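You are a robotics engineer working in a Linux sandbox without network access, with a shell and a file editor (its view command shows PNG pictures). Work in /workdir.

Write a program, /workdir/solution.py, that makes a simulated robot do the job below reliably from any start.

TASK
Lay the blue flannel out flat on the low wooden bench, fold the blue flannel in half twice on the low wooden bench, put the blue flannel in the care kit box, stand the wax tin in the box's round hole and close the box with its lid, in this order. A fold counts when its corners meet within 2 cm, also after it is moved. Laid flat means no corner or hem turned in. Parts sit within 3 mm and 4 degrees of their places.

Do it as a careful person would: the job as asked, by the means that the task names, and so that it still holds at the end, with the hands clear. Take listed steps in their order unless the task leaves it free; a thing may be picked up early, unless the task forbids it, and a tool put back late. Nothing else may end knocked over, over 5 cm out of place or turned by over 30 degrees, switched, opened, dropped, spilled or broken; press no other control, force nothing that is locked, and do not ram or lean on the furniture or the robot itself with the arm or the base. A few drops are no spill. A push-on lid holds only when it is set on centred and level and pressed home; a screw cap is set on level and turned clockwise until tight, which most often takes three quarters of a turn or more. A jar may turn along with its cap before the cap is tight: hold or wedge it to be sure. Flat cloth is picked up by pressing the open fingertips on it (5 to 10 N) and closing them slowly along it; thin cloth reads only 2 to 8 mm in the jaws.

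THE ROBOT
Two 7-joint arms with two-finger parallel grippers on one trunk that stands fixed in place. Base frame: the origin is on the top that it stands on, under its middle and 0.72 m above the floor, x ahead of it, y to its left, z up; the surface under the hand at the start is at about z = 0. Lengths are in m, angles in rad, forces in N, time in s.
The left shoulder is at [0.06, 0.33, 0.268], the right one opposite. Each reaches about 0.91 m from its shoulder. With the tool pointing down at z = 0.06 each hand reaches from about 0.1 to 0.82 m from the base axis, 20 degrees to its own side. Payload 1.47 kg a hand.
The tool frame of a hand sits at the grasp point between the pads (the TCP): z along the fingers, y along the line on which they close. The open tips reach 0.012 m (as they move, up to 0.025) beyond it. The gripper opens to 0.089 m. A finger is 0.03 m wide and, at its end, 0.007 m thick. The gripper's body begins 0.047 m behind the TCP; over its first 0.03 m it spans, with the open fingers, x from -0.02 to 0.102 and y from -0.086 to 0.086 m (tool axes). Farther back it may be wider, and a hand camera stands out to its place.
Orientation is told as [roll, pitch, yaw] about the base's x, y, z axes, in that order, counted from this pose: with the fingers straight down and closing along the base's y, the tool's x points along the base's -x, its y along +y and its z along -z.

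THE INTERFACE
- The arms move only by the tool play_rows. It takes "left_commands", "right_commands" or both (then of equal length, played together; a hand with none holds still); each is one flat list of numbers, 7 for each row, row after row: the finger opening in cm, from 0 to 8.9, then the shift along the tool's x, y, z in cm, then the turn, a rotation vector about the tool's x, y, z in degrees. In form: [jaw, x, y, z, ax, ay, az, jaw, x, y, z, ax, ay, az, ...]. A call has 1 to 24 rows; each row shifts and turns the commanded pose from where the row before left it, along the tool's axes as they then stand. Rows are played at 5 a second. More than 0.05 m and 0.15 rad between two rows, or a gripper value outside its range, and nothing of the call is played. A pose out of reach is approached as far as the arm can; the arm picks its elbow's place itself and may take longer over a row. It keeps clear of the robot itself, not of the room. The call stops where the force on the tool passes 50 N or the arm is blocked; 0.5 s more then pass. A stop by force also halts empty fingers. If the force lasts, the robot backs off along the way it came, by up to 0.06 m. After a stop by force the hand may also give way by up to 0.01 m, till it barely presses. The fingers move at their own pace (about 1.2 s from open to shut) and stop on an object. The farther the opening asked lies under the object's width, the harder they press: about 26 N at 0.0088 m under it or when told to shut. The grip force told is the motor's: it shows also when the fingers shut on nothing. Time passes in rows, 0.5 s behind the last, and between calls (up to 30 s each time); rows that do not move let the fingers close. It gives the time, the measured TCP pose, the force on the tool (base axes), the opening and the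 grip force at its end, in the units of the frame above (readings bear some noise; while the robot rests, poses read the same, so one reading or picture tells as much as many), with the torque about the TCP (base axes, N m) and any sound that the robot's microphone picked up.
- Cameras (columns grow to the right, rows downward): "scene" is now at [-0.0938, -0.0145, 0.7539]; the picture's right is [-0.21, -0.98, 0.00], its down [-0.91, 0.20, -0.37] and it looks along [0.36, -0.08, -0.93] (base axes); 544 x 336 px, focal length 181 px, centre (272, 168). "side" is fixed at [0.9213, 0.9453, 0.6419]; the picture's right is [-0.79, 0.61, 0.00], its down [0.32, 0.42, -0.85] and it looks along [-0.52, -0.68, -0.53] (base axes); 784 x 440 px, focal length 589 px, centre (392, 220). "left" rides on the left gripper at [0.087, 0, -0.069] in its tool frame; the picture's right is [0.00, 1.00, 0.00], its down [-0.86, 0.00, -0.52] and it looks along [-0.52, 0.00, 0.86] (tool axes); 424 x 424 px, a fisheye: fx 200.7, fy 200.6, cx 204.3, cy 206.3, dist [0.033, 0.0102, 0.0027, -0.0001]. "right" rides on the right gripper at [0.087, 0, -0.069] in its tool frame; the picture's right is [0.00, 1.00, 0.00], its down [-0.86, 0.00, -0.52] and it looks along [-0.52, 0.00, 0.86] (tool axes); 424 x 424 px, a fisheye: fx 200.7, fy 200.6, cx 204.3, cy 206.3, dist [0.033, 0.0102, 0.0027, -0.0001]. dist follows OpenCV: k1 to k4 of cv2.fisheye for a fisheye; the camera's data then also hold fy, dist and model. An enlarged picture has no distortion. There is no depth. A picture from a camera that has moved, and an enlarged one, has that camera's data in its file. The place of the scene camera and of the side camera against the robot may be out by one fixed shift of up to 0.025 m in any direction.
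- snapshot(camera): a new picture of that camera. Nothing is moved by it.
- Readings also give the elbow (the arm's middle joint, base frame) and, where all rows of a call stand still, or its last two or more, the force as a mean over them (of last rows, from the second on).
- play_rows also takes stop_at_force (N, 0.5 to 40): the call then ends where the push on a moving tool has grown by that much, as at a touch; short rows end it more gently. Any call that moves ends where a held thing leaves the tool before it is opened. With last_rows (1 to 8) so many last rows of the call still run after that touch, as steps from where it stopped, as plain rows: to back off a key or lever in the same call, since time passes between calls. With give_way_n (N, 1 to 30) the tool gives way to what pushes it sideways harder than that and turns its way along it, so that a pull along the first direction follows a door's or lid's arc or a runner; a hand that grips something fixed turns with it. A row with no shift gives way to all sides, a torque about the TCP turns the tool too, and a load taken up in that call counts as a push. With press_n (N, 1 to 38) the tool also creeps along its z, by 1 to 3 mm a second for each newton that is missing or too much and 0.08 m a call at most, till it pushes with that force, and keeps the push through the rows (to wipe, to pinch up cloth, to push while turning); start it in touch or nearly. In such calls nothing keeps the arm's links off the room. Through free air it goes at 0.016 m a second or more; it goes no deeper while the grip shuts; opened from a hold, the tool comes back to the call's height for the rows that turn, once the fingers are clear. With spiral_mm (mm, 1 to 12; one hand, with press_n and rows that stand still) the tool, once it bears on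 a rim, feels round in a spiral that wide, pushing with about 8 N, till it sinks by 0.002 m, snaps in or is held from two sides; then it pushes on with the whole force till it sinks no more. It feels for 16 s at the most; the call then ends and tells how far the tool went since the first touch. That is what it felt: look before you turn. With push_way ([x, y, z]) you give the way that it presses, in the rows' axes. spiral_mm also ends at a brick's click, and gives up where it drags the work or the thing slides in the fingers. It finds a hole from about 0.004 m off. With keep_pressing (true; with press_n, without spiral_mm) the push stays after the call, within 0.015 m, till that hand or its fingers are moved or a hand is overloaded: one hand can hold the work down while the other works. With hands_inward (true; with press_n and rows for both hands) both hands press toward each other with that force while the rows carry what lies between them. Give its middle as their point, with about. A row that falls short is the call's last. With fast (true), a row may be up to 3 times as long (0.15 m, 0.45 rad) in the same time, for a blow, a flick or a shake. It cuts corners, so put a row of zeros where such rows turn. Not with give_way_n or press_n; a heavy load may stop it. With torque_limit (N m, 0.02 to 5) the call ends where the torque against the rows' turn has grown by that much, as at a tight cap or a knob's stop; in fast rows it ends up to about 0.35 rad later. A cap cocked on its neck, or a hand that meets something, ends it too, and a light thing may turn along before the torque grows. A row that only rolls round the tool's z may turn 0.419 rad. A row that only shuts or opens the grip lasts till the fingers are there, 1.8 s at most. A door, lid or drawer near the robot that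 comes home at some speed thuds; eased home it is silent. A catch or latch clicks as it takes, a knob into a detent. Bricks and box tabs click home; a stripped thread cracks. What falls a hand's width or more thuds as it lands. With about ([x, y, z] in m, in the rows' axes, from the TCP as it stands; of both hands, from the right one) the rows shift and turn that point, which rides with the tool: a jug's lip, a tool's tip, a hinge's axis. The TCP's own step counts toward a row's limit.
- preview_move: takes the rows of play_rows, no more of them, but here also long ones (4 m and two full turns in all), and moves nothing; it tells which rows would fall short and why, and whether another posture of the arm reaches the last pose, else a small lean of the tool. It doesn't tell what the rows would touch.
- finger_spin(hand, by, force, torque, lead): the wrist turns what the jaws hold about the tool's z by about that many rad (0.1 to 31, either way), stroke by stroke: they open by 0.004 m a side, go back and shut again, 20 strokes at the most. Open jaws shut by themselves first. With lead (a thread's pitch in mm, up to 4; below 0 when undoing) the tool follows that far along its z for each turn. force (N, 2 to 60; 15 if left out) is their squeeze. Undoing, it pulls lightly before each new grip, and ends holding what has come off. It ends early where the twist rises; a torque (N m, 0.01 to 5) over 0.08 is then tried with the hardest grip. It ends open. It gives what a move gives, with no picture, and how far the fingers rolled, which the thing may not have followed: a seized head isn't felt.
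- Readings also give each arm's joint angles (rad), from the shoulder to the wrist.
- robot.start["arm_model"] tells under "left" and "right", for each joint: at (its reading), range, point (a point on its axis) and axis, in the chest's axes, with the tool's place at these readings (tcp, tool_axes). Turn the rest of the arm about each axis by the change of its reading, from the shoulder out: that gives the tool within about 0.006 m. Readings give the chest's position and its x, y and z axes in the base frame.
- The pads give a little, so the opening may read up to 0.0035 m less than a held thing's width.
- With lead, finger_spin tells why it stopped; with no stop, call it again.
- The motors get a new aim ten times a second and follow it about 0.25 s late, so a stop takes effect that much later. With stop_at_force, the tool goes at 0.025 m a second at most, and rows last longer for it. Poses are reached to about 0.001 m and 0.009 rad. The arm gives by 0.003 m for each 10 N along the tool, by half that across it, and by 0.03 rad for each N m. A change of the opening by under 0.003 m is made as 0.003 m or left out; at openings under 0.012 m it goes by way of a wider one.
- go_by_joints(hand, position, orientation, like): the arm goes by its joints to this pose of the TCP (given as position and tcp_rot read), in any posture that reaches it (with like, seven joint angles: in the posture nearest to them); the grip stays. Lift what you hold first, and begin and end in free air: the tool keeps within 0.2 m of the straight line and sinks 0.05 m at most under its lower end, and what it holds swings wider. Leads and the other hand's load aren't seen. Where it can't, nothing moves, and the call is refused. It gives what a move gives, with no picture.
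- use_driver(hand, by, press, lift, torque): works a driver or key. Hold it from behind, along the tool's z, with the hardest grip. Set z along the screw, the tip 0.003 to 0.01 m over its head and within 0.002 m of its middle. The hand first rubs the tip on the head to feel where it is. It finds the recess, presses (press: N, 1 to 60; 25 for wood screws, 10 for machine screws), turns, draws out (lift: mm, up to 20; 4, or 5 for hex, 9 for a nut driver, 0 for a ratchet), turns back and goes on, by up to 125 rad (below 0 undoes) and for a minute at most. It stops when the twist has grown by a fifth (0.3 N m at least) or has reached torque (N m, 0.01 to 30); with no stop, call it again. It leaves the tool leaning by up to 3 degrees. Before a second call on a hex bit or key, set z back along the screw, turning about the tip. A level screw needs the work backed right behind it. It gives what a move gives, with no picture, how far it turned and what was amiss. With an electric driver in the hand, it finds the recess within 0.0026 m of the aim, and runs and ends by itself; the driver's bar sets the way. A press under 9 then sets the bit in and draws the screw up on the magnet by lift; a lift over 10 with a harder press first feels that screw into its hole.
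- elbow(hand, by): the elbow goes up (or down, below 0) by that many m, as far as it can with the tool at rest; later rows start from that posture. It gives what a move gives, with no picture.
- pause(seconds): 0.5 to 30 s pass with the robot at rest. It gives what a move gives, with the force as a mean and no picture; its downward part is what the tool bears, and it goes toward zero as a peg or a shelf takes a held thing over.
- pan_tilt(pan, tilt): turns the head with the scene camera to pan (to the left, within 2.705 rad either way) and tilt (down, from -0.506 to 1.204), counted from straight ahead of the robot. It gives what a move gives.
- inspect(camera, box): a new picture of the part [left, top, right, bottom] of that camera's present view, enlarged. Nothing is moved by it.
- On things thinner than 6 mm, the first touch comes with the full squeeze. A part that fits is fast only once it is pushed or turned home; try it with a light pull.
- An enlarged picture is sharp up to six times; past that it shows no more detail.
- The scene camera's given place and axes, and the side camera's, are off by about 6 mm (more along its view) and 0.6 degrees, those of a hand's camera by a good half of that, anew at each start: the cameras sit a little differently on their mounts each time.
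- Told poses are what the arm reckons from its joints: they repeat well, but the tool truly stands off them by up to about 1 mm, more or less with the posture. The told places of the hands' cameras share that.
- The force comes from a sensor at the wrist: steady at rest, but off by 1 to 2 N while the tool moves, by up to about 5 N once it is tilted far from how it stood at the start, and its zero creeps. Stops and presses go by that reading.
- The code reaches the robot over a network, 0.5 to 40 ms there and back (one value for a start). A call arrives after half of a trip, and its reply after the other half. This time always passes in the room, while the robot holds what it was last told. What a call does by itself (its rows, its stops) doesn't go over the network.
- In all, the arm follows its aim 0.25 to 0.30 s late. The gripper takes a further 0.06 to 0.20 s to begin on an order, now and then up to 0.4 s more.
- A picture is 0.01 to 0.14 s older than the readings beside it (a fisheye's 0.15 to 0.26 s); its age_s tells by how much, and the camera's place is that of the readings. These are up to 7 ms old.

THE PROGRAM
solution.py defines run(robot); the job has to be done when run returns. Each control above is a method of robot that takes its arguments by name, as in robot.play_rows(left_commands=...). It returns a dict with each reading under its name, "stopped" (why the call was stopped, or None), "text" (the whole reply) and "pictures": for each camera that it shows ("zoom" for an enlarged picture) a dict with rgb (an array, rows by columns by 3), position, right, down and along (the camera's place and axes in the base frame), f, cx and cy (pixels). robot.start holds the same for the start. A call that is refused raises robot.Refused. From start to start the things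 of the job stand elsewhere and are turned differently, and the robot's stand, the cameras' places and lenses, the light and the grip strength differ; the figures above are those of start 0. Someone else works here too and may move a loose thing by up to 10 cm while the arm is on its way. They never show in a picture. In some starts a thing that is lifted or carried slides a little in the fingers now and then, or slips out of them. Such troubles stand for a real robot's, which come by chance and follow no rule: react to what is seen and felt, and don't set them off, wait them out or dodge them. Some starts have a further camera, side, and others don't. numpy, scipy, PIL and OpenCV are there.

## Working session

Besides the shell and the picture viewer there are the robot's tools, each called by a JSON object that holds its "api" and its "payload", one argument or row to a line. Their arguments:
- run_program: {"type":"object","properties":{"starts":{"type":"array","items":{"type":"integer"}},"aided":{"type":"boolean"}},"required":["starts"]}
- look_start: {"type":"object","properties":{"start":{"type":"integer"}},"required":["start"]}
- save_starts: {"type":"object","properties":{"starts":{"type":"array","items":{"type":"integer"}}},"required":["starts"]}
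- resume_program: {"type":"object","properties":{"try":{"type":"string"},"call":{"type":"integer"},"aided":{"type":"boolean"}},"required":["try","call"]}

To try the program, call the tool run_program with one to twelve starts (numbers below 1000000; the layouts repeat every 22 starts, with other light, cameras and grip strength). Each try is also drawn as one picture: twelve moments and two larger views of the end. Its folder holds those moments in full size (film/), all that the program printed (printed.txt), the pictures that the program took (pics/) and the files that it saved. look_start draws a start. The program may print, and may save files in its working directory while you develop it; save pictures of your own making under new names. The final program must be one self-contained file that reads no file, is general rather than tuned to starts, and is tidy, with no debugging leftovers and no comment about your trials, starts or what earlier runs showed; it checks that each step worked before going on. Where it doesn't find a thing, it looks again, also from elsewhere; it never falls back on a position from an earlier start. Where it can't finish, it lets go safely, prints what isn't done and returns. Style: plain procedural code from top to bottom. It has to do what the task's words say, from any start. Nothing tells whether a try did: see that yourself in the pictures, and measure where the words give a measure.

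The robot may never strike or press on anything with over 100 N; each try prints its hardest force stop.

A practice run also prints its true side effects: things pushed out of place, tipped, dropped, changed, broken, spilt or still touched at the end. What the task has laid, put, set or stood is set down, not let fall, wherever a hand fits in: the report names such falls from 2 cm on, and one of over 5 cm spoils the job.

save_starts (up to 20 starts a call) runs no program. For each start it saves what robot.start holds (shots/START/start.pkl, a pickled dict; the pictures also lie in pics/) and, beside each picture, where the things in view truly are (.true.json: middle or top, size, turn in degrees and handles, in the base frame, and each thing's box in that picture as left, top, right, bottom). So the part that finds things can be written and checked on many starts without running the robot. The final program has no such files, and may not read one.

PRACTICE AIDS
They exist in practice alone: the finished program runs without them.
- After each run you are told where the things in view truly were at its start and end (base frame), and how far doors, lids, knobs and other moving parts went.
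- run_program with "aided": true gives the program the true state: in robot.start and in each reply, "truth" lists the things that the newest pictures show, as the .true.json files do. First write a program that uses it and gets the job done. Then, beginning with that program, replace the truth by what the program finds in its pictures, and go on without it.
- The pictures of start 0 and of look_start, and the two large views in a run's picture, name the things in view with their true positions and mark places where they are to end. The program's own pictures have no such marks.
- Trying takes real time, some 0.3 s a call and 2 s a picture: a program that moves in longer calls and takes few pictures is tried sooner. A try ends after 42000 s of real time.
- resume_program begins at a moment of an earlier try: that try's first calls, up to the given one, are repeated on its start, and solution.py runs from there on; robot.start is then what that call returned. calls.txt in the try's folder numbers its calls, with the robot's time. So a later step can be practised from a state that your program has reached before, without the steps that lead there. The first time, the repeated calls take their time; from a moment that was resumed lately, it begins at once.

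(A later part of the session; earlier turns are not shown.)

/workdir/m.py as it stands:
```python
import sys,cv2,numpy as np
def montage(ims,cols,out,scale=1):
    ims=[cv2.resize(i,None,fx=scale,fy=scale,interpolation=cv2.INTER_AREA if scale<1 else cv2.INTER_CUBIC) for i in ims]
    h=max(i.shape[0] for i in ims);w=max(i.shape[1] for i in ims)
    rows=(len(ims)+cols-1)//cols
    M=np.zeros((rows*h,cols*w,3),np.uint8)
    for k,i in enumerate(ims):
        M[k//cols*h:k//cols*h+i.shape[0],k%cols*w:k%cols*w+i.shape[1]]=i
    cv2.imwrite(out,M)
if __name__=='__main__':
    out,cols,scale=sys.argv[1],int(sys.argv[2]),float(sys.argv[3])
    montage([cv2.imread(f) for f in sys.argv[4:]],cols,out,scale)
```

```bash
cd /workdir && cat mock.py dev.py cfeat.py cpair.py
```

```text
"""Kinematic stand-in for the robot with a crude renderer: lets all code paths run and checks row limits."""
import sys,pickle,numpy as np,glob,json,os,cv2
from scipy.spatial.transform import Rotation as Rot
R0=np.diag([-1.,1,-1])
rng=np.random.default_rng(0)
TEX=1+0.12*cv2.GaussianBlur(rng.normal(size=(1600,1600)),(0,0),2)*5
def H(a): return np.array([np.cos(a),np.sin(a)])
def rect(c,yaw,a,b): u,v=H(yaw)*a/2,H(yaw+np.pi/2)*b/2; return np.array([u+v,v-u,-u-v,u-v])+c[:2]
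class Mock:
    class Refused(Exception): pass
    def __init__(s,i):
        s.start=pickle.load(open(f'/workdir/shots/{i}/start.pkl','rb')); th={}
        for f in glob.glob(f'/workdir/shots/{i}/pics/*.true.json'):
            for t in json.load(open(f))['things']: th[t['name']]=t
        s.r={k:v for k,v in s.start.items() if k!='pictures'}
        s.box=np.r_[np.array(th['care kit box inside']['top'][:2])+[-.0248,.0248],np.pi/4,0]
        s.lid=np.r_[th['maple box lid']['centre'][:2],np.radians(th['maple box lid']['yaw']),0]; s.tin=np.r_[th['red wax tin']['centre'][:2],0,0]
        oc=np.array(th['blue flannel']['own_corners'])[:,:2]; d=oc[2]-oc[3]; n=np.array([d[1],-d[0]])/np.linalg.norm(d)*0.13
        s.cloth=np.array([oc[3]+n,oc[2]+n,oc[2],oc[3]]); s.own=None; s.held=None; s.cam=s.start['pictures']['left']; s.tell(); s.start['truth']=s.r['truth']; s.start['pictures']={}
    def tell(s):
        oc=np.c_[s.cloth if s.own is None else s.own,[0]*4]
        s.r['truth']=[dict(name='blue flannel',own_corners=oc.tolist(),centre=[*s.cloth.mean(0),0],top_z=.01,lies_open=.99)]+[dict(name=n,centre=[*p[:2],p[3]],yaw=np.degrees(p[2]),tilt=0) for n,p in(('care kit box',s.box),('maple box lid',s.lid),('red wax tin',s.tin))]
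    def pose(s,h): return np.array(s.r[h+'_position']),Rot.from_euler('xyz',s.r[h+'_tcp_rot']).as_matrix()@R0
    def play_rows(s,fast=False,**k):
        s.r['stopped']=None
        for h in('left','right'):
            if h+'_commands' not in k: continue
            rows=np.array(k[h+'_commands']).reshape(-1,7); assert len(rows)<=24
            p,R=s.pose(h); q=list(s.r[h+'_joint angles']); sh=np.array([.06,.33 if h=='left' else -.33]); q[2]=0
            for r in rows:
                m=3 if fast else 1
                assert np.linalg.norm(r[1:4])<=5*m and np.radians(np.linalg.norm(r[4:]))<=.15*m and 0<=r[0]<=8.9,r
                a0=np.arctan2(*(p[:2]-sh)[::-1]); dp=R@r[1:4]/100; p=p+dp;R=R@Rot.from_rotvec(r[4:],degrees=True).as_matrix()
                q[6]+=(-np.radians(r[6])-(np.arctan2(*(p[:2]-sh)[::-1])-a0))*(1 if h=='left' else -1)
                w=p-0.0*R[:,2]-0.3*R[:,2]; d=np.linalg.norm([np.linalg.norm(w[:2]-sh)-0.076,w[2]-0.321])
                if d>0.655 or abs(q[6])>3.05: print('  !! out of range',h,p.round(3),round(d,3),round(q[6],2))
                if h=='left':
                    if s.held is not None: s.held+=[dp[0],dp[1],-np.radians(r[6]),dp[2]]
                    if r[0]>0.1: s.held=None
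                    elif s.held is None:
                        for t in(s.tin,s.lid):
                            if np.linalg.norm(t[:2]-p[:2])<.01 and p[2]<t[3]+.05: s.held=t
            if k.get('stop_at_force') in (3,4) and h=='left':
                dz=(0.053 if s.held is s.lid else 0.018 if s.held is s.tin else 0.048 if s.lid[3]>0.02 else 0.036)+0.025-p[2]; p=p+[0,0,dz]
                if s.held is not None: s.held[3]+=dz
            s.r[h+'_position']=list(p);s.r[h+'_tcp_rot']=list(Rot.from_matrix(R@R0).as_euler('xyz'));s.r[h+'_joint angles']=q
            s.r[h+'_grip_width']=max(rows[-1,0]/100,.0025) if s.held is None or h=='right' else (.051 if s.held is s.tin else .02);s.r[h+'_grasp_force']=25
        s.r['clock']+=len(rows)*.2+.5
        return dict(s.r,pictures={})
    def go_by_joints(s,hand,position,orientation,like):
        p0,R0_=s.pose(hand); s.r['stopped']=None; s.r[hand+'_joint angles']=list(like); s.r[hand+'_position']=list(position); s.r[hand+'_tcp_rot']=list(orientation); s.r['clock']+=1.5
        p,R=s.pose(hand); sh=np.array([.06,.33 if hand=='left' else -.33]); w=p-0.3*R[:,2]; d=np.linalg.norm([np.linalg.norm(w[:2]-sh)-0.076,w[2]-0.321])
        if d>0.655 or abs(like[6])>3.05: print('  !! joints out of range',hand,p.round(3),round(d,3),round(like[6],2))
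        if hand=='left' and s.held is not None: s.held+=[*(p-p0)[:2],np.arctan2(R[1,0],R[0,0])-np.arctan2(R0_[1,0],R0_[0,0]),(p-p0)[2]]
        return dict(s.r,pictures={})
    def pause(s,seconds): return dict(s.r,pictures={})
    def camera(s,h):
        p,R=s.pose(h); al=np.array([-.52,0,.854]); return dict(s.cam,position=p+R@[.087,0,-.069],right=R[:,1],along=R@al,down=R@np.cross(al,[0,1,0]))
    def render(s,c):
        eye,d=s.g['rays'](c,np.stack(np.meshgrid(np.arange(424.),np.arange(424.)),-1),np.zeros(6)); d[...,2]=np.minimum(d[...,2],-1e-3)
        at=lambda z:(eye+d*((z-eye[2])/d[...,2:]))[...,:2]
        def loc(p,z): q=at(z+p[3])-p[:2]; return q@H(p[2]),q@H(p[2]+np.pi/2)
        ij=((at(0)+.5)*1000).astype(int)%1600; im=TEX[ij[...,0],ij[...,1]][...,None]*np.array([160,120,90.])
        u,v=loc(s.box,.005); ins=(abs(u)<.106)&(abs(v)<.141); im[ins]=(65,80,65); im[ins&(v>.065)]=(130,75,55)
        u,v=loc(s.box,.01); im[(abs(u)<.106)&(abs(v-.103)<.038)&(np.hypot(u,v-.104)>.027)]=(225,185,115)
        q=at(.002); e=np.roll(s.cloth,-1,0)-s.cloth; cr=np.array([e[k,0]*(q[...,1]-s.cloth[k,1])-e[k,1]*(q[...,0]-s.cloth[k,0]) for k in range(4)])
        im[(cr>0).all(0)|(cr<0).all(0)]=(70,120,190)
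        for z in np.linspace(0.005,.044,12):
            u,v=loc(s.box,z); o=np.maximum(abs(u)-.106,abs(v)-.141); im[(o<0)&(o>-.006)]=(130,75,55)
        u,v=loc(s.tin,.031); im[np.hypot(u,v)<.026]=(130,120,115)
        u,v=loc(s.lid,.01); im[(abs(u)<.106)&(abs(v)<.141)]=(225,185,115)
        u,v=loc(s.lid,.025); im[np.hypot(u,v)<.01]=(170,120,20)
        s.tell(); return dict(c,rgb=np.clip(cv2.GaussianBlur(im,(0,0),.7),0,255).astype(np.uint8))
    def snapshot(s,camera): p=s.render(s.camera(camera)); return dict(s.r,pictures={camera:p})
    def inspect(s,camera,box):
        assert min(box)>=0 and max(box)<=424,box
        c=s.camera(camera); _,d=s.g['rays'](c,np.array([[(box[0]+box[2])/2,(box[1]+box[3])/2]]),np.zeros(6)); al=d[0]; ri=np.cross(c['down'],al); ri/=np.linalg.norm(ri)
        p=s.render(dict(position=c['position'],along=al,right=ri,down=np.cross(al,ri),f=212/np.tan((box[2]-box[0])/400),cx=212,cy=212)); return dict(s.r,pictures={'zoom':p})
def hook(g,m):
    def after(name,f):
        o=g[name]
        def w(*a,**k): r=o(*a,**k); f(r,*a); m.tell(); return r
        g[name]=w
    AT=g['AT']; ang=g['angle_of']
    def sp(r,plan): m.cloth=rect(plan['centre'],ang(plan['along']),.296,.28)
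    def st(r,view): m.cloth=rect(m.cloth.mean(0),ang(m.cloth[0]-m.cloth[1]),.296,.296)
    def fo(r,grips,take,middle,way,*a): m.cloth=rect(middle,ang(way),.148,.296 if take is g['pinch'] else .15)
    def bo(r,*a): m.cloth=rect(m.box[:2]+.035*H(-np.pi/4),m.box[2],.15,.15)
    after('lay_out',sp); after('fold',fo); after('into_box',bo); after('stretch_hem',st)
    o=g['second_corner']
    def sc(first,corner,near,bite):
        p=corner['point']; d=(near-p)/np.linalg.norm(near-p); n=np.array([-d[1],d[0]])*(1-2*corner['side'])*.12
        m.cloth=np.array([p,p+.26*d,p+.26*d+n,p+n]); m.tell(); return o(first,corner,near,bite)
    g['second_corner']=sc
if __name__=='__main__':
    for i in sys.argv[1:]:
        os.makedirs('/tmp/mock'+i,exist_ok=True);os.chdir('/tmp/mock'+i)
        if os.path.exists('log.txt'): os.remove('log.txt')
        g={};exec(compile(open('/workdir/solution.py').read(),'/workdir/solution.py','exec'),g);m=Mock(int(i));m.g=g;hook(g,m);g['run'](m);print(i,*g['STAT'])
import glob,json,sys,pickle,os,time
from m import montage
for _f in ('head','vis','clothvis','motion','rigid','plan'):
    if os.path.exists(f'/workdir/src/{_f}.py'): exec(open(f'/workdir/src/{_f}.py').read())
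np.set_printoptions(precision=4,suppress=True,linewidth=170)
def log(*a): print(*a)
def loadpic(f,camera=None):
    p=json.load(open(f.replace('.png','.json')))
    for k in('position','right','down','along'):p[k]=np.array(p[k])
    p['rgb']=cv2.imread(f)[...,::-1].copy()
    p['camera']=camera or f.split('_')[-1][:-4]
    return p
def load(i):
    s=pickle.load(open(f'/workdir/shots/{i}/start.pkl','rb'));th={}
    for f in glob.glob(f'/workdir/shots/{i}/pics/*.true.json'):
        for t in json.load(open(f))['things']: th[t['name']]=t
    for k,p in s['pictures'].items(): p['camera']=k
    return s,th
def events(d):
    ev=pickle.load(open(glob.glob(d+'/**/events.pkl',recursive=True)[0],'rb'))
    fs=[f for f in sorted(glob.glob(d+'/pics/*.png')) if not os.path.basename(f).startswith('000_')]
    fs=fs[-len(ev):] if len(fs)>len(ev) else fs
    for e,f in zip(ev,fs): e['file']=f
    return ev
def evpic(e):
    MOUNT.update(e['mount']); return loadpic(e['file'],e['camera'])
def etruth(e,name):
    for t in e['truth'] or []:
        if t['name']==name: return t
def disp(im): return np.ascontiguousarray(np.clip(im,0,255).astype(np.uint8)[::-1,::-1,::-1])
def dpx(c,half,P,cell=0.001): return (int(round((c[1]+half-P[1])/cell-.5)),int(round((c[0]+half-P[0])/cell-.5)))
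def label(im,t):
    im=np.ascontiguousarray(im); cv2.putText(im,t,(3,16),0,.55,(0,0,0),3); cv2.putText(im,t,(3,16),0,.55,(255,255,255),1); return im
exec(open('/workdir/dev.py').read())
log=lambda *a:None
def tips_of(view):
    line = view["outline"].astype(float)
    back, ahead = line - np.roll(line, 9, 0), np.roll(line, -9, 0) - line
    turn = np.arctan2(cross(back, ahead), (back * ahead).sum(1))
    tips = []
    for k in np.flatnonzero((turn > 0.65) & (turn == maximum_filter1d(turn, 17, mode="wrap")) & ~view["rim"]):
        sides = []
        for way in (1, -1):
            middle, direction, _ = fit_line(line[(k + way * np.arange(3, 17)) % len(line)])
            straight = 16
            for length in range(20, 104, 4):
                longer = fit_line(line[(k + way * np.arange(3, length + 1)) % len(line)])
                if longer[2] > 0.0006+0.000004*length:
                    break
                straight = length
                if length <= 32:
                    middle, direction, _ = longer
            sides.append((middle, direction, straight))
        (p, d, run_d), (q, e, run_e) = sides
        point, angle = meet(p, d, q, e), np.degrees(np.arccos(np.clip(d @ e, -1, 1)))
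        blunt = np.linalg.norm(point - line[k])
        doubt = max(abs(angle - 88) - 12, 0) / 15 + max(blunt - 0.002, 0) * 500 + (60 - min(max(run_d, run_e),60)) / 20 + max(36 - min(run_d, run_e), 0) / 20
        tips.append({"point": point if blunt < 0.008 else line[k], "hems": np.array([d, e]), "doubt": doubt, "eye": view["eye"], "angle":angle,"blunt":min(blunt,.01),"runs":np.array([run_d,run_e])})
    return tips
def cands(views):
    groups = []
    for tip in sorted((tip for view in views for tip in tips_of(view)), key=lambda tip: tip["doubt"]):
        for group in groups:
            if (np.linalg.norm(group[0]["point"] - tip["point"]) < 0.014 and unit(group[0]["hems"].sum(0)) @ unit(tip["hems"].sum(0)) > 0.7
                    and not any(np.allclose(known["eye"], tip["eye"]) for known in group)):
                group.append(tip); break
        else: groups.append([tip])
    out=[]
    for g in groups:
        if len(g)<2: continue
        ev={k:np.array([t[k] for t in g]) for k in g[0]}; p,miss=crossing(ev['eye'],ev['point'])
        seen=sum(np.linalg.norm(v['outline'][~v['rim']]-p[:2],axis=1).min()<.02 for v in views)
        out.append(dict(point=p[:2],z=p[2],miss=miss,n=len(g),absent=len(views)-len(g),unseen=max(seen-len(g),0),hems=np.array([unit(h) for h in np.median(ev['hems'],0)]),angle=np.median(ev['angle']),blunt=np.median(ev['blunt']),runs=np.median(ev['runs'],0),d0=np.median(ev['doubt'])))
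    return out
if __name__=='__main__':
    S=sum((pickle.load(open(f,'rb')) for f in sys.argv[1:]),[])
    for s in S:
        s['cands']=cands(s['close'])
        for c in s['cands']:
            d=np.linalg.norm(s['truth'][:,:2]-c['point'],axis=1); c['name']=int(d.argmin()) if d.min()<.011 else -1; c['off']=d.min(); c['tz']=s['truth'][d.argmin(),2]
    pickle.dump(S,open('/tmp/cands.pkl','wb'))
    C=[c for s in S for c in s['cands']]; y=np.array([c['name']>=0 for c in C]); print(len(C),y.sum())
    F={'angle':lambda c:abs(c['angle']-88),'acute':lambda c:c['angle'],'blunt':lambda c:c['blunt']*1000,'z':lambda c:c['z']*1000,'miss':lambda c:c['miss']*1000,'long':lambda c:c['runs'].max(),'short':lambda c:c['runs'].min(),'unseen':lambda c:c['unseen'],'absent':lambda c:c['absent']}
    for k,f in F.items():
        x=np.array([f(c) for c in C]); print(k,'true',np.percentile(x[y],[10,25,50,75,90]).round(1),'false',np.percentile(x[~y],[10,25,50,75,90]).round(1))
exec(open('/workdir/dev.py').read())
S=pickle.load(open('/tmp/cands.pkl','rb'))
def doubt(c): return max(c['angle']-95,0)/25+600*c['blunt']+250*np.clip(c['z'],.002,.014)+500*c['miss']-min(c['runs'].min(),60)/60+c['absent']-1.0
def pairs_of(corners,outline):
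    line = gaussian_filter1d(outline.astype(float), 4.0, axis=0, mode="wrap")
    at=[np.linalg.norm(line - c["point"], axis=1).argmin() for c in corners]; out=[]
    for i,j in permutations(range(len(corners)),2):
        a,b=corners[i],corners[j]; n=(at[j]-at[i])%len(line); path=np.vstack([a['point'],np.roll(line,-at[i],0)[:n+1],b['point']])
        length=np.linalg.norm(np.diff(path,axis=0),axis=1).sum(); chord=np.linalg.norm(b['point']-a['point']); u=unit(b['point']-a['point'])
        bulge=np.abs(cross(u,path-a['point'])).max()
        between=sum(max(3.5-c['doubt'],0) for k,c in enumerate(corners) if 15<(at[k]-at[i])%len(line)<n-15)
        d=a['doubt']+b['doubt']+max(length-.305,0)*60+max(.22-length,0)*30+max(chord-.3,0)*200+between-3*ramp(chord,.22,.27)*ramp(bulge,.035,.015)
        out.append((d,a,b,chord,length,bulge,between))
    return sorted(out,key=lambda p:p[0])
ok=0
for i,s in enumerate(S):
    if s['held'] is not None or not s['plain']: continue
    for c in s['cands']: c['doubt']=doubt(c)
    P=pairs_of(s['cands'],max(s['plain'],key=lambda v:v['area']*(1+v['whole']))['outline'])
    good=lambda a,b:a['name']>=0 and b['name']>=0 and (a['name']-b['name'])%2==1
    nm=lambda c:'x' if c['name']<0 else str(c['name'])
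    g=[p for p in P if good(p[1],p[2])]; show=P[:2]+[p for p in g[:1] if not any(p is q for q in P[:2])]
    print(i,s['run'][9:],'%.0f o%.2f'%(s['clock'],s['open']),'OK' if P and good(*P[0][1:3]) else '--' if g else '  ',*['| %s%s %.1f(%.1f,%.1f) c%.0f l%.0f b%.0f'%(nm(p[1]),nm(p[2]),p[0],p[1]['doubt'],p[2]['doubt'],p[3]*1000,p[4]*1000,p[5]*1000) for p in show])
```

```bash
cd /workdir && cat src/rigid.py; grep -A40 STAT runs/028_start*/log.txt | cut -d/ -f2- | cut -c1-260 | sed 's/log.txt-//' | head -170
```

```text
# ---------------------------------------------------------------- seeing the box, the lid and the tin
# A place is [x, y, yaw, z, tilt about its x, tilt about its y]. The box's own y points to the end with the round hole.

BOX = np.array([0.212, 0.282])   # the lid has the same outline
RIM, WALL, INSERT, FLOOR = 0.044, 0.006, 0.015, 0.005
HOLE = np.array([0.0, 0.1, INSERT - RIM])
LID_TOP, LID_SEATED = 0.010, 0.048
TIN_RADIUS, TIN_TOP, HOLE_RADIUS = 0.026, 0.032, 0.027
TIN_RINGS = (0.0205, TIN_RADIUS)
MAST_RADIUS = 0.07               # of the foot of the mast that carries the robot's head
YELLOW, BLUISH = np.array([-1.0, 2.0, -1.0]), np.array([-1.0, 0.0, 1.0])
MAPLE = YELLOW + [0, 0.25, 0]
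BENCH = np.zeros(3)              # the logarithm of the bench's colour


def learn_bench(pics):
    colours = []
    for pic in pics:
        image, valid, _ = top_view(pic, pic["position"], 0.25, 0.0, 0.005)
        colours.append(np.log(image[valid] + 3))
    colours = np.vstack(colours)
    level = colours.mean(1, keepdims=True)
    BENCH[:] = np.median(colours - level, 0) + np.median(level)


def mosaic(pics, centre, half, z, cell):
    """The colours of a plane against the bench's, each cell from the picture that sees it most steeply."""
    best, colour = 0.0, 0.0
    for pic in pics:
        image, valid, points = top_view(pic, centre, half, z, cell)
        valid &= segment_gap(pic["position"][:2], points[..., :2], np.zeros(2), np.zeros(2)) > MAST_RADIUS
        steep = valid / np.linalg.norm(points - pic["position"], axis=-1)
        colour = np.where((steep > best)[..., None], np.log(cv2.GaussianBlur(image, (0, 0), 0.7) + 3) - BENCH, colour)
        best = np.maximum(best, steep)
    return colour.astype(np.float32), points


def ramp(value, low, high):
    return np.clip((value - low) / (high - low), 0, 1).astype(np.float32)


def mean_over(grid, patch):
    return cv2.filter2D(grid.astype(np.float32), -1, (patch / patch.sum()).astype(np.float32), borderType=cv2.BORDER_CONSTANT)


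def patch_axes(half, cell, yaw):
    steps = np.arange(-round(half / cell), round(half / cell) + 1) * cell
    xy = np.stack(np.meshgrid(steps, steps, indexing="ij"), -1)
    return xy @ heading(yaw), xy @ left_of(heading(yaw))


def stands_out(value, u, v, out, band):
    """By how much the value inside an outline passes the one outside it, on nearly all sides. out: the distance from the outline."""
    sector = np.floor(np.arctan2(v, u) / (np.pi / 4)) % 8
    steps = np.sort([mean_over(value, (sector == k) & (out > -band) & (out < 0)) - mean_over(value, (sector == k) & (out > 0) & (out < band))
                     for k in range(8)], 0)
    return np.maximum(np.minimum(steps[:7].mean(0), 2 * steps[2]), 0)


def best_of(scores, points, yaws, z, least):
    k, i, j = np.unravel_index(np.argmax(scores), np.shape(scores))
    log("rough", points[i, j], scores[k][i, j])
    return np.r_[points[i, j, :2], yaws[k], z, 0, 0] if scores[k][i, j] > least else None


def rough_lid(pics, centre, half, z):
    """A maple rectangle with a brass knob in its middle."""
    colour, points = mosaic(pics, centre, half, z, 0.005)
    brass = ramp(colour @ YELLOW, 0.35, 0.6) * ramp(colour[..., 0], -0.9, -0.5)
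    knob = cv2.dilate(cv2.blur(brass, (2, 2)), np.ones((11, 11)))
    yaws, scores = np.radians(np.arange(0, 180, 5)), []
    for yaw in yaws:
        u, v = patch_axes(0.21, 0.005, yaw)
        out = np.maximum(np.abs(u) - BOX[0] / 2, np.abs(v) - BOX[1] / 2)
        scores.append(stands_out(np.clip(colour @ MAPLE, -0.3, 0.5), u, v, out, 0.02) * (0.3 + 0.7 * knob))
    return best_of(scores, points, yaws, z, 0.08)


def lining(colour):
    """How far a colour is the green of the felt or the blue of the flannel."""
    return ramp(colour[..., 1] - colour[..., 0], 0.17, 0.27)


def rough_box(pics, centre, half, z):
    """A square of green felt, or of flannel, with a strip of maple along one side."""
    colour, points = mosaic(pics, centre, half, z / 3, 0.005)
    felt = lining(colour)
    wood = ramp(colour @ MAPLE, 0.0, 0.2) * (1 - felt)
    yaws, scores = np.radians(np.arange(0, 360, 5)), []
    for yaw in yaws:
        u, v = patch_axes(0.21, 0.005, yaw)
        out = np.maximum(np.abs(u), np.abs(v + 0.035)) - 0.1
        square = mean_over(felt, out < 0) - mean_over(felt, (out > 0) & (out < 0.025))
        scores.append(np.maximum(square, 0) * np.sqrt(mean_over(wood, (np.abs(u) < 0.1) & (np.abs(v - 0.1) < 0.035)).clip(0, 1)))
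    return best_of(scores, points, yaws, z, 0.3)


def ringed(colour, cell, radii):
    """For each cell, how well the edges around it run along circles of these radii, on all sides."""
    u, v = patch_axes(0.032, cell, 0)
    angle, ring = np.arctan2(v, u), sum(np.exp(-((np.hypot(u, v) - radius) / (2 * cell)) ** 2) for radius in radii)
    slope = cv2.Sobel(colour, -1, 0, 1) + 1j * cv2.Sobel(colour, -1, 1, 0)
    twice = (slope**2).sum(2) / ((np.abs(slope) ** 2).sum(2) + 0.12)
    quarters = [ring * (np.floor(angle / (np.pi / 2)) % 4 == k) for k in range(4)]
    scores = [sum(cv2.filter2D(part, -1, quarter * wave / quarter.sum()) for part, wave in ((twice.real, np.cos(2 * angle)), (twice.imag, np.sin(2 * angle))))
              for quarter in quarters]
    return np.sort(scores, 0)[:3].mean(0)


def rough_tin(pics, centre, half, z):
    """A ringed disc of bare metal, which is less brown than the wood around it."""
    colour, points = mosaic(pics, centre, half, z, 0.002)
    u, v = patch_axes(0.04, 0.002, 0)
    metal = stands_out(np.clip(colour @ BLUISH, -0.4, 0.4), u, v, np.hypot(u, v) - TIN_RADIUS, 0.01)
    return best_of([ringed(colour, 0.002, TIN_RINGS) * ramp(metal, 0.02, 0.1)], points, [0], z, 0.33)


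def fit_rings(pics, place, radii=TIN_RINGS, lifts=(0.0,)):
    """The middle of the tin's top or of the hole, within 2 cm of a place, and how plainly it shows."""
    best = place, 0.0
    for lift in lifts:
        image, _, points = top_view(min(pics, key=lambda pic: np.linalg.norm(pic["position"][:2] - place[:2])), place, 0.052, place[3] + lift, 0.0005)
        score = ringed(np.log(cv2.GaussianBlur(image, (0, 0), 1.0) + 3), 0.0005, radii)[64:-64, 64:-64]
        x, y, z = points[64:-64, 64:-64].reshape(-1, 3)[score.argmax()]
        best = max(best, (np.array([x, y, 0, z, 0, 0]), score.max() / 0.6), key=lambda found: found[1])
    return best


def placed(place, local):
    """Points given in a thing's own axes, in the base frame."""
    turn = Rot.from_euler("z", place[2]) * Rot.from_rotvec([place[4], place[5], 0])
    return np.asarray(local, float) @ turn.as_matrix().T + place[[0, 1, 3]]


def rectangle_edges(size):
    """Points along the sides of a rectangle, and their outward normals."""
    points, normals = [], []
    for normal in ([1, 0], [0, 1], [-1, 0], [0, -1]):
        way = left_of(np.array(normal))
        reach = np.abs(way) @ size / 2 - 0.012
        for along in np.linspace(-reach, reach, 22):
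            points.append([*(normal * size / 2 + along * way), 0])
            normals.append([*normal, 0])
    return np.array(points), np.array(normals, float)


def find_steps(pic, points, normals, reach, tint):
    """For each point, the pixel nearby along its normal where the tint falls most sharply."""
    along = np.arange(-reach - 0.004, reach + 0.004, 0.0004)
    across = np.cross(normals, [0, 0, 1])[:, None, None] * np.linspace(-0.002, 0.002, 3)[:, None]
    uv = project(pic, points[:, None, None] + normals[:, None, None] * along[:, None, None] + across)
    colours = np.stack([map_coordinates(pic["rgb"][..., c].astype(float), [uv[..., 1], uv[..., 0]], order=1).mean(2) for c in range(3)], -1)
    step = -gaussian_filter1d(np.log(colours + 3) @ tint, min(1.5 + 300 * reach, 4.0), axis=1, order=1)
    top = step[:, 10:-10].argmax(1) + 10
    offsets = [along[k] + 0.0004 * np.clip(peak_offset(*row[k - 1:k + 2]), -1, 1) for row, k in zip(step, top)]
    seen = clear_view(pic, uv[:, [10, -10], 1]).all(1)
    return project(pic, points + normals * np.array(offsets)[:, None]), seen, step.max(1) > 0.003


def fit_edges(pics, place, edges, tint, free, reaches):
    """Moves a place till the thing's edges lie where the pictures show them. edges gives their points and normals, in the
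    thing's axes, for a camera's eye in those axes; the rows of free are the changes allowed. Returns the place and the share of the edges in view that agree."""
    place = np.array(place, float)
    for reach in reaches:
        local, normals, eyes, ways, in_view = [], [], [], [], 0
        for pic in pics:
            origin, eye = placed(place, [0, 0, 0]), frame(pic)[0]
            axes = placed(place, np.eye(3)) - origin
            points, outward = edges(axes @ (eye - origin))
            pixels, seen, clear = find_steps(pic, placed(place, points), outward @ axes, reach, tint)
            use, in_view = seen & clear, in_view + seen.sum()
            local, normals = local + list(points[use]), normals + list(outward[use])
            eyes, ways = eyes + [eye] * use.sum(), ways + list(rays(pic, pixels[use])[1])
        if len(local) < 15:
            return place, 0.0

        def misfit(change):
            trial = place + change @ free
            axes = placed(trial, np.eye(3)) - placed(trial, [0, 0, 0])
            gap, way = (np.array(eyes) - placed(trial, local)) @ axes.T, np.array(ways) @ axes.T
            return ((gap - way * gap[:, 2:] / way[:, 2:]) * normals).sum(1) * 1000

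        change = np.zeros(len(free))
        for scale in (400 * reach, 150 * reach + 0.3):
            change = least_squares(misfit, change, loss="cauchy", f_scale=scale, x_scale=0.01).x
        off = misfit(change)
        place += change @ free
    log("fit", place, len(off), in_view, "bias", np.median(off).round(2), "scatter", np.median(np.abs(off)).round(2))
    return place, (np.abs(off) < 2).sum() / in_view


def hollow(edges, eye, depth):
    """The edges of a hollow where its floor meets the walls that the eye sees, and along the top of the others."""
    points, normals = edges
    points[:, 2] -= depth * (((eye - points) * normals).sum(1) < 0)
    return points, normals


def box_edges(eye):
    """The dark walls against the floor inside and against the bench outside, with the normals pointing into the walls."""
    inner, outer = rectangle_edges(BOX - 2 * WALL), rectangle_edges(BOX)
    inner = hollow(inner, eye, RIM - np.where(inner[0][:, 1] > 0.068, INSERT, FLOOR))
    outer = hollow((outer[0], -outer[1]), eye, RIM)
    return np.vstack([inner[0], outer[0]]), np.vstack([inner[1], outer[1]])


def fit_box(pics, place):
    return fit_edges(pics, place, box_edges, YELLOW, np.eye(6)[:3], (0.016, 0.007, 0.003))


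def fit_lid(pics, place, free=np.eye(6)[:3]):
    return fit_edges(pics, place, lambda eye: rectangle_edges(BOX), MAPLE, free, (0.016, 0.007, 0.002))
028_start0/log.txt:[ 539.7  4346] STAT @22
028_start0/ 
028_start0/ 28s sNone a0.29 [ 60 109] o0.28 z56: pair(l2* rx)drag169 l3.8 pair(l2* r3)drag0 r2.9 span270 
028_start0/ 112s sNone a0.92 [255 285 286 293] o0.91 z23: hem255 
028_start0/ 135s s0 a1.00 [284 289 289 296] o0.99 z13: tip0.00 l2.9/r2.9 l2.9/r2.9 
028_start0/ 173s s1 a0.53 [ 5 28] o0.51 z15: tip0.55 l3.2/r3.8 l3.2/r3.8 
028_start0/ 217s sNone a0.31 [61] o0.30 z24: shake l8.3 
028_start0/ 251s sNone a0.19 [96] o0.19 z35: pair(lx rx*)drag233 r7.0 pair(l2 rx*)drag0 l6.1 slip pair(lx* rx)drag0 r3.2 span285 
028_start0/ 389s sNone a0.40 [16 57] o0.39 z29: shake l2.6 !! the flannel would not lie as it should @414
028_start0/ l50.9 touch8.1 spiral4.7 top37.2 tin off4.6 @472
028_start0/ lid z10.5 t0.7 l24.0 held x0.2 z-0.3 a0.2 s1.00 touch2.0 spiral-3.8 lid z48.3 t0.0 top48.4 @537
028_start0/
--
028_start1/log.txt:[ 797.5  4903] STAT @26
028_start1/ 
028_start1/ 31s sNone a0.30 [102 116] o0.29 z60: pair(l2* r3)drag81 l2.6 pair(l2* r3)drag0 r2.9 span270 
028_start1/ 108s sNone a0.99 [281 286 289 292] o0.98 z10: hem282 
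028_start1/ 128s s0 a1.01 [289 291 293 294] o0.98 z10: tip0.35 l2.9/r2.9 l2.9/r2.9 
028_start1/ 170s s1 a0.53 [7 8] o0.52 z12: tip0.44 !! stopped in row 2 (right hand): the held thing left the tool;  
028_start1/ 221s sNone a0.43 [ 7 13] o0.42 z38: shake l2.6 
028_start1/ 250s sNone a0.33 [70 82] o0.33 z31: pair(lx* rx)drag112 l3.5 pair(lx* r3)drag0 r0.0 pair(lx* rx)drag0 r5.8 span220 
028_start1/ 355s sNone a0.33 [35 72] o0.32 z31: shake l4.5 
028_start1/ 381s sNone a0.38 [88 96] o0.37 z29: pair(l0* rx)drag42 l3.5 pair(lx* rx)drag0 r2.9 span238 !! the flannel would not lie as it should @455
028_start1/ l51.8 touch8.8 spiral1.1 top36.6 tin off5.7 l51.5 touch10.2 spiral1.5 top36.5 tin off5.4 l49.9 touch10.8 spiral5.4 top43.3 tin off2.7 l49.9 touch8.2 spiral0.3 top36.4 tin off6.2 l49.9 touch11.5 spiral4.6 !! tin @664
028_start1/ lid z11.4 t0.5 l24.0 held x0.0 z-0.0 a0.0 s0.00 !! the lid has slid in the fingers lid z13.4 t0.7 l24.0 held x0.0 z-0.0 a0.0 s0.00 !! the lid has slid in the fingers lid z13.3 t0.7 l24.0 held x0.0 z-0.0 a0.0 s0.00 !! the lid has slid in the
028_start1/
--
028_start10/log.txt:[ 611.0  3749] STAT @24
028_start10/ 
028_start10/ 29s sNone a0.33 [ 96 108] o0.32 z53: pair(l0 r3*)drag137 r2.7 pair(l0 rx*)drag0 l2.7 span270 
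028_start10/ 120s sNone a0.99 [282 289 291 291] o0.98 z11: hem281 
028_start10/ 143s sNone a1.00 [288 293 293 296] o1.00 z10: hem285 
028_start10/ 165s s0 a1.01 [291 298 298 298] o1.00 z7: tip0.35 l2.7/r2.7 l2.7/r2.7 
028_start10/ 207s s1 a0.52 [4 4] o0.52 z12: tip0.55 !! stopped in row 1 (right hand): the held thing left the tool;  
028_start10/ 258s sNone a0.43 [4 8] o0.43 z34: shake l2.4 
028_start10/ 286s sNone a0.45 [53 88] o0.45 z33: pair(lx rx*)drag77 r3.2 pair(lx rx*)drag0 l2.7 span238 
028_start10/ 365s sNone a0.74 [150 174 232 261] o0.73 z28: pair(l2* r1)drag0 l2.7 r2.4 span280 !! the flannel would not lie as it should @422
028_start10/ l51.6 touch8.6 spiral0.5 top36.3 tin off2.2 @474
028_start10/ lid z11.8 t0.4 l24.0 held x0.0 z-0.0 a0.0 s0.00 !! the lid has slid in the fingers lid z12.2 t0.5 l24.0 held x0.0 z-0.0 a0.0 s0.00 !! the lid has slid in the fingers lid z12.2 t0.6 l24.0 held x0.0 z-0.0 a0.0 s0.00 !! the lid has slid in th
028_start10/
--
028_start11/log.txt:[ 559.8  3198] STAT @24
028_start11/ 
028_start11/ 30s sNone a0.30 [ 78 107] o0.30 z55: pair(l2* r3)drag79 l2.5 pair(lx* r3)drag0 r2.7 span250 
028_start11/ 108s sNone a0.96 [275 278 289 293] o0.95 z12: hem273 
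028_start11/ 128s s0 a1.00 [289 291 292 295] o0.98 z8: tip0.35 l2.5/r2.7 l2.5/r2.7 
028_start11/ 166s s1 a0.52 [ 5 10] o0.52 z11: tip0.44 !! the hands have no room to fold 
028_start11/ 182s s1 a0.52 [ 5 10] o0.52 z11: tip0.44 !! the hands have no room to fold 
028_start11/ 199s s1 a0.52 [ 5 10] o0.52 z11: tip0.44 !! the hands have no room to fold 
028_start11/ 217s s1 a0.52 [ 5 10] o0.52 z11: shake l0.0 !! the fingers caught nothing 
028_start11/ 256s s1 a0.51 [3 9] o0.51 z11: pair(l2* r0)drag0 l2.7 r2.7 span280 
028_start11/ 326s sNone a0.97 [277 283 294 296] o0.97 z16: hem278 
028_start11/ 346s sNone a1.00 [290 291 295 298] o0.99 z10: hem288 
028_start11/ 366s s0 a1.00 [288 296 296 296] o0.99 z7: tip0.35 l2.7/r2.7 l2.7/r2.7 
028_start11/ 403s s1 a0.52 [ 3 10] o0.52 z11: tip0.44 !! the hands have no room to fold !! the flannel would not lie as it should @413
028_start11/ l52.0 touch9.4 spiral2.4 top35.8 tin off5.5 l52.0 touch10.9 spiral1.4 top35.9 tin off2.1 @508
028_start11/ lid z12.2 t0.7 l24.0 held x1.8 z2.2 a-0.2 s0.94 touch-0.7 lid z49.2 t0.2 top46.7 @557
028_start11/
--
028_start2/log.txt:[ 523.1  4005] STAT @24
028_start2/ 
028_start2/ 30s sNone a0.28 [ 89 100] o0.28 z64: pair(lx r3*)drag365 r5.9 pair(l1 rx*)drag0 l2.8 span285 
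028_start2/ 128s sNone a0.40 [117 126 208 224] o0.39 z38: shake l2.4 
028_start2/ 156s sNone a0.41 [ 73 108] o0.40 z37: pair(l1* rx)drag84 l9.5 pair(lx* r2)drag0 r2.8 span264 
028_start2/ 233s sNone a0.69 [131 250 257 286] o0.68 z35: pair(lx* r3)drag0 l3.5 r2.1 span275 
028_start2/ 290s sNone a0.73 [182 246 268 287] o0.72 z32: pair(lx r3*)drag0 r3.8 l2.4 span285 
028_start2/ 359s sNone a0.69 [130 248 279 285] o0.67 z21: pair(l1* r2)drag0 l2.8 r7.3 span270 !! the flannel would not lie as it should @420
028_start2/ refused !! the left hand was stopped on its way: the left hand fell short refused !! the left hand was stopped on its way: the left hand fell short refused !! the left hand was stopped on its way: the left hand fell short refused !! the lef
028_start2/ lid z11.9 t0.5 l24.1 held x1.8 z-2.5 a-0.1 s0.94 touch5.6 spiral-4.7 lid z49.0 t0.5 top47.4 @521
028_start2/
--
028_start3/log.txt:[ 536.1  3522] STAT @24
028_start3/ 
028_start3/ 29s sNone a0.30 [ 97 108] o0.29 z58: pair(l2* r3)drag82 l0.0 
028_start3/ 60s sNone a0.32 [ 90 100] o0.31 z55: pair(l2* r3)drag72 l1.6 
028_start3/ 88s sNone a0.34 [93 96] o0.34 z45: pair(l2* rx)drag230 l4.8 pair(lx* r3)drag0 r11.5 span285 
028_start3/ 168s sNone a0.77 [126 245 283 284] o0.73 z31: pair(lx r0*)drag96 r2.4 !! no second corner can be taken 
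028_start3/ 236s sNone a0.83 [129 280 283 287] o0.80 z32: pair(lx r3*)drag0 r2.9 l7.2 span285 
028_start3/ 312s sNone a0.81 [119 269 280 287] o0.78 z31: pair(lx r0*)drag56 r2.4 !! no second corner can be taken 
028_start3/ 376s sNone a0.87 [177 274 283 289] o0.84 z24: pair(lx r3*)drag5 r6.5 pair(lx rx*)drag0 l2.9 span270 !! the flannel would not lie as it should @453
028_start3/ refused !! the left hand was stopped on its way: the left hand fell short refused !! the left hand was stopped on its way: the left hand fell short refused !! the left hand was stopped on its way: the left hand fell short refused !! the lef
028_start3/ lid z12.2 t0.1 l24.0 held x0.4 z0.4 a0.1 s1.00 touch0.5 lid z49.6 t0.2 top47.4 @534
028_start3/
--
028_start4/log.txt:[ 489.0  3383] STAT @22
028_start4/ 
028_start4/ 28s sNone a0.30 [101 109] o0.30 z57: pair(l2* r3)drag69 l2.3 pair(l2* r3)drag0 r2.9 span275 
028_start4/ 106s sNone a0.96 [266 283 286 294] o0.96 z16: hem270 
028_start4/ 126s sNone a1.00 [286 294 296 297] o0.99 z14: hem287 
028_start4/ 146s s0 a1.01 [294 294 295 297] o1.00 z6: tip0.35 l2.9/r2.9 l2.9/r2.9 
028_start4/ 186s s1 a0.52 [8 8] o0.52 z10: tip0.44 !! stopped in row 1 (left hand): the held thing left the tool;  
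028_start4/ 234s sNone a0.43 [7 8] o0.43 z38: shake l5.5 
028_start4/ 265s sNone a0.41 [43 49] o0.40 z30: pair(lx* rx)drag134 l3.2 pair(lx* rx)drag0 r2.9 span238 
028_start4/ 345s sNone a0.69 [ 95 214 226 285] o0.66 z42: pair(l0* r3)drag0 l2.9 r3.2 span275 !! the flannel would not lie as it should @407
028_start4/ refused !! the left hand was stopped on its way: the left hand fell short refused !! the left hand was stopped on its way: the left hand fell short refused !! the left hand was stopped on its way: the left hand fell short refused !! the lef
028_start4/ lid z11.2 t0.9 l24.1 held x1.3 z0.9 a0.1 s1.00 touch-0.3 lid z49.0 t0.4 top47.4 @486
028_start4/
--
028_start5/log.txt:[ 377.6  2062] STAT @23
028_start5/ 
028_start5/ 29s sNone a0.28 [ 76 111] o0.28 z54: pair(l2* r3)drag80 l2.6 pair(lx* r3)drag0 r3.2 span270 
028_start5/ 116s sNone a0.97 [272 283 285 288] o0.95 z16: hem274 
028_start5/ 138s sNone a0.99 [282 287 294 296] o0.98 z15: hem283 
028_start5/ 160s s0 a0.99 [290 290 296 297] o0.99 z9: tip0.35 l2.9/r2.9 l2.9/r2.9 !! the left hand fell short 
028_start5/ 225s s1 a0.52 [ 6 13] o0.52 z12: way)[0] for sign in (1, -1))
028_start5/                                     ~~~~~^~~~~~~~~~~
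028_start5/TypeError: unsupported operand type(s) for *: 'int' and 'NoneType'
028_start5/ @225
028_start5/ refused !! the left hand was stopped on its way: the left hand fell short !! the left hand fell short refused !! the left hand was stopped on its way: the left hand fell short !! the left hand fell short refused !! the left hand was stopped
028_start5/ lid z11.5 t0.8 l24.0 held x-0.8 z0.1 a0.0 s1.00 touch0.2 lid z48.7 t0.8 top47.6 @375
028_start5/
--
028_start6/log.txt:[ 569.9  3344] STAT @24
028_start6/ 
028_start6/ 30s sNone a0.35 [ 89 111] o0.35 z52: pair(l2* rx)drag188 l3.2 pair(lx* r3)drag0 r2.7 span280 
028_start6/ 119s sNone a0.88 [235 288 289 292] o0.88 z22: hem234 
028_start6/ 138s sNone a0.99 [289 290 290 292] o0.97 z10: hem291 
028_start6/ 157s sNone a0.98 [284 290 293 295] o0.98 z9: pair(l1* r0)drag0 l2.7 r2.7 span275 
028_start6/ 223s sNone a0.97 [282 284 292 293] o0.95 z14: hem278 
028_start6/ 243s sNone a0.99 [287 290 292 297] o0.98 z10: hem283 
028_start6/ 263s s0 a0.99 [287 287 297 297] o0.98 z7: tip0.00 !! stopped in row 3 (left hand): the force on the tool changed by as much as was asked;  
028_start6/ 300s s0 a0.98 [287 287 297 297] o0.98 z7: tip0.00 l2.7/r2.7 l2.7/r2.7 
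028_start6/ 335s s1 a0.51 [ 9 10] o0.51 z14: tip0.44 l4.5/r4.5 l4.5/r4.5 !! the flannel is nowhere to be seen !! the flannel would not lie as it should @428
028_start6/ l0.0 !! the fingers missed l52.0 !! stopped in row 14 (left hand): the held thing left the tool;  l50.5 touch9.6 spiral0.2 top36.2 tin off3.5 @520
028_start6/ lid z11.5 t0.6 l24.0 held x0.7 z1.4 a0.4 s0.94 touch0.7 lid z48.7 t0.6 top47.3 @568
028_start6/
--
028_start7/log.txt:[ 518.9  3566] STAT @22
028_start7/ 
028_start7/ 28s sNone a0.28 [ 73 106] o0.28 z55: pair(l2* r3)drag88 l3.3 pair(lx* r3)drag0 r6.3 span275 
028_start7/ 113s sNone a0.89 [226 284 286 291] o0.88 z22: hem229 
028_start7/ 138s sNone a0.99 [284 287 288 294] o0.98 z14: hem287 
028_start7/ 158s sNone a0.99 [283 284 285 294] o0.97 z14: pair(l2* rx)drag39 l2.3 !! no second corner can be taken 
028_start7/ 222s sNone a0.96 [246 273 289 295] o0.94 z27: hem246 
028_start7/ 243s s0 a1.00 [285 287 290 293] o0.99 z14: tip0.35 l2.6/r2.6 l2.6/r2.6 
028_start7/ 280s s1 a0.52 [12 21] o0.51 z15: tip0.55 l10.9/r4.3 l11.2/r4.3 
028_start7/ 313s sNone a0.30 [65] o0.29 z26: shake l3.3 
028_start7/ 342s sNone a0.31 [21 69] o0.30 z39: pair(l0* rx)drag145 l2.6 pair(lx* rx)drag0 r7.3 span285 !! the flannel would not lie as it should @419
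028_start7/ l51.5 touch9.3 spiral1.3 top36.5 tin off2.4 @469
028_start7/ lid z11.0 t0.2 l24.1 held x1.3 z0.1 a0.1 s1.00 touch-0.4 lid z48.7 t0.6 top47.8 @517
028_start7/
--
028_start8/log.txt:[ 691.0  4164] STAT @25
028_start8/ 
028_start8/ 31s sNone a0.33 [ 95 110] o0.33 z54: pair(l2* r0)drag66 l8.8 pair(lx* rx)drag0 r2.7 span285 
028_start8/ 112s sNone a0.45 [126 158 217 233] o0.45 z39: shake l2.4 
028_start8/ 147s sNone a0.46 [ 92 117] o0.45 z39: pair(lx r3*)drag183 r2.7 !! no second corner can be taken 
028_start8/ 225s sNone a0.45 [ 97 123 189 193] o0.45 z36: shake l5.2 
028_start8/ 254s sNone a0.41 [ 93 117] o0.39 z40: pair(l3* r0)drag36 l2.7 pair(l3* r0)drag0 r2.7 span264 
028_start8/ 336s sNone a0.93 [235 263 282 294] o0.92 z24: hem265 
028_start8/ 354s sNone a0.99 [258 266 289 294] o0.97 z11: hem279 
028_start8/ 371s sNone a0.98 [260 263 285 295] o0.96 z10: pair(l2* rx)drag19 l2.7 !! no second corner can be taken !! the flannel would not lie as it should @435
028_start8/ l50.8 !! stopped in row 12 (left hand): the held thing left the tool;  l52.0 touch9.6 spiral-0.4 top42.5 tin off4.4 l51.6 touch8.3 spiral-1.7 top43.3 tin off6.9 l50.0 touch13.8 spiral7.8 top43.3 tin off3.5 l50.4 touch12.7 spiral5.9 !! tin @
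028_start8/ lid z11.5 t0.7 l24.0 held x-1.9 z-3.4 a-0.0 s1.00 touch8.6 spiral-2.6 lid z49.7 t1.1 top47.2 @688
028_start8/
--
028_start9/log.txt:[ 564.5  3768] STAT @24
028_start9/ 
028_start9/ 30s sNone a0.30 [ 95 109] o0.30 z62: pair(l2* r3)drag68 l0.0 
028_start9/ 59s sNone a0.29 [ 95 108] o0.30 z57: pair(l2* r3)drag73 l2.3 pair(l2* rx)drag0 r7.5 slip !! stopped in row 9 (left hand): the held thing left the tool;  
028_start9/ 171s sNone a0.21 [106] o0.19 z52: shake l2.9 
028_start9/ 204s sNone a0.26 [114] o0.25 z35: pair(lx r1*)drag183 r8.7 !! no second corner can be taken 
028_start9/ 275s sNone a0.27 [109] o0.26 z34: shake l4.9 
028_start9/ 301s sNone a0.25 [43 73] o0.26 z41: pair(lx r0*)drag164 r7.2 !! no second corner can be taken 
028_start9/ 373s sNone a0.26 [40 80] o0.27 z37: shake l3.2 
028_start9/ 398s sNone a0.38 [83 83] o0.38 z39: pair(lx r3*)drag155 r3.2 !! no second corner can be taken !! the flannel would not lie as it should @466
028_start9/ l51.9 touch10.0 spiral0.0 top37.2 tin off2.2 @518
028_start9/ lid z12.3 t0.2 l24.1 held x-0.2 z1.1 a-0.2 s1.00 touch0.0 lid z51.0 t0.3 top48.1 @563
028_start9/
```

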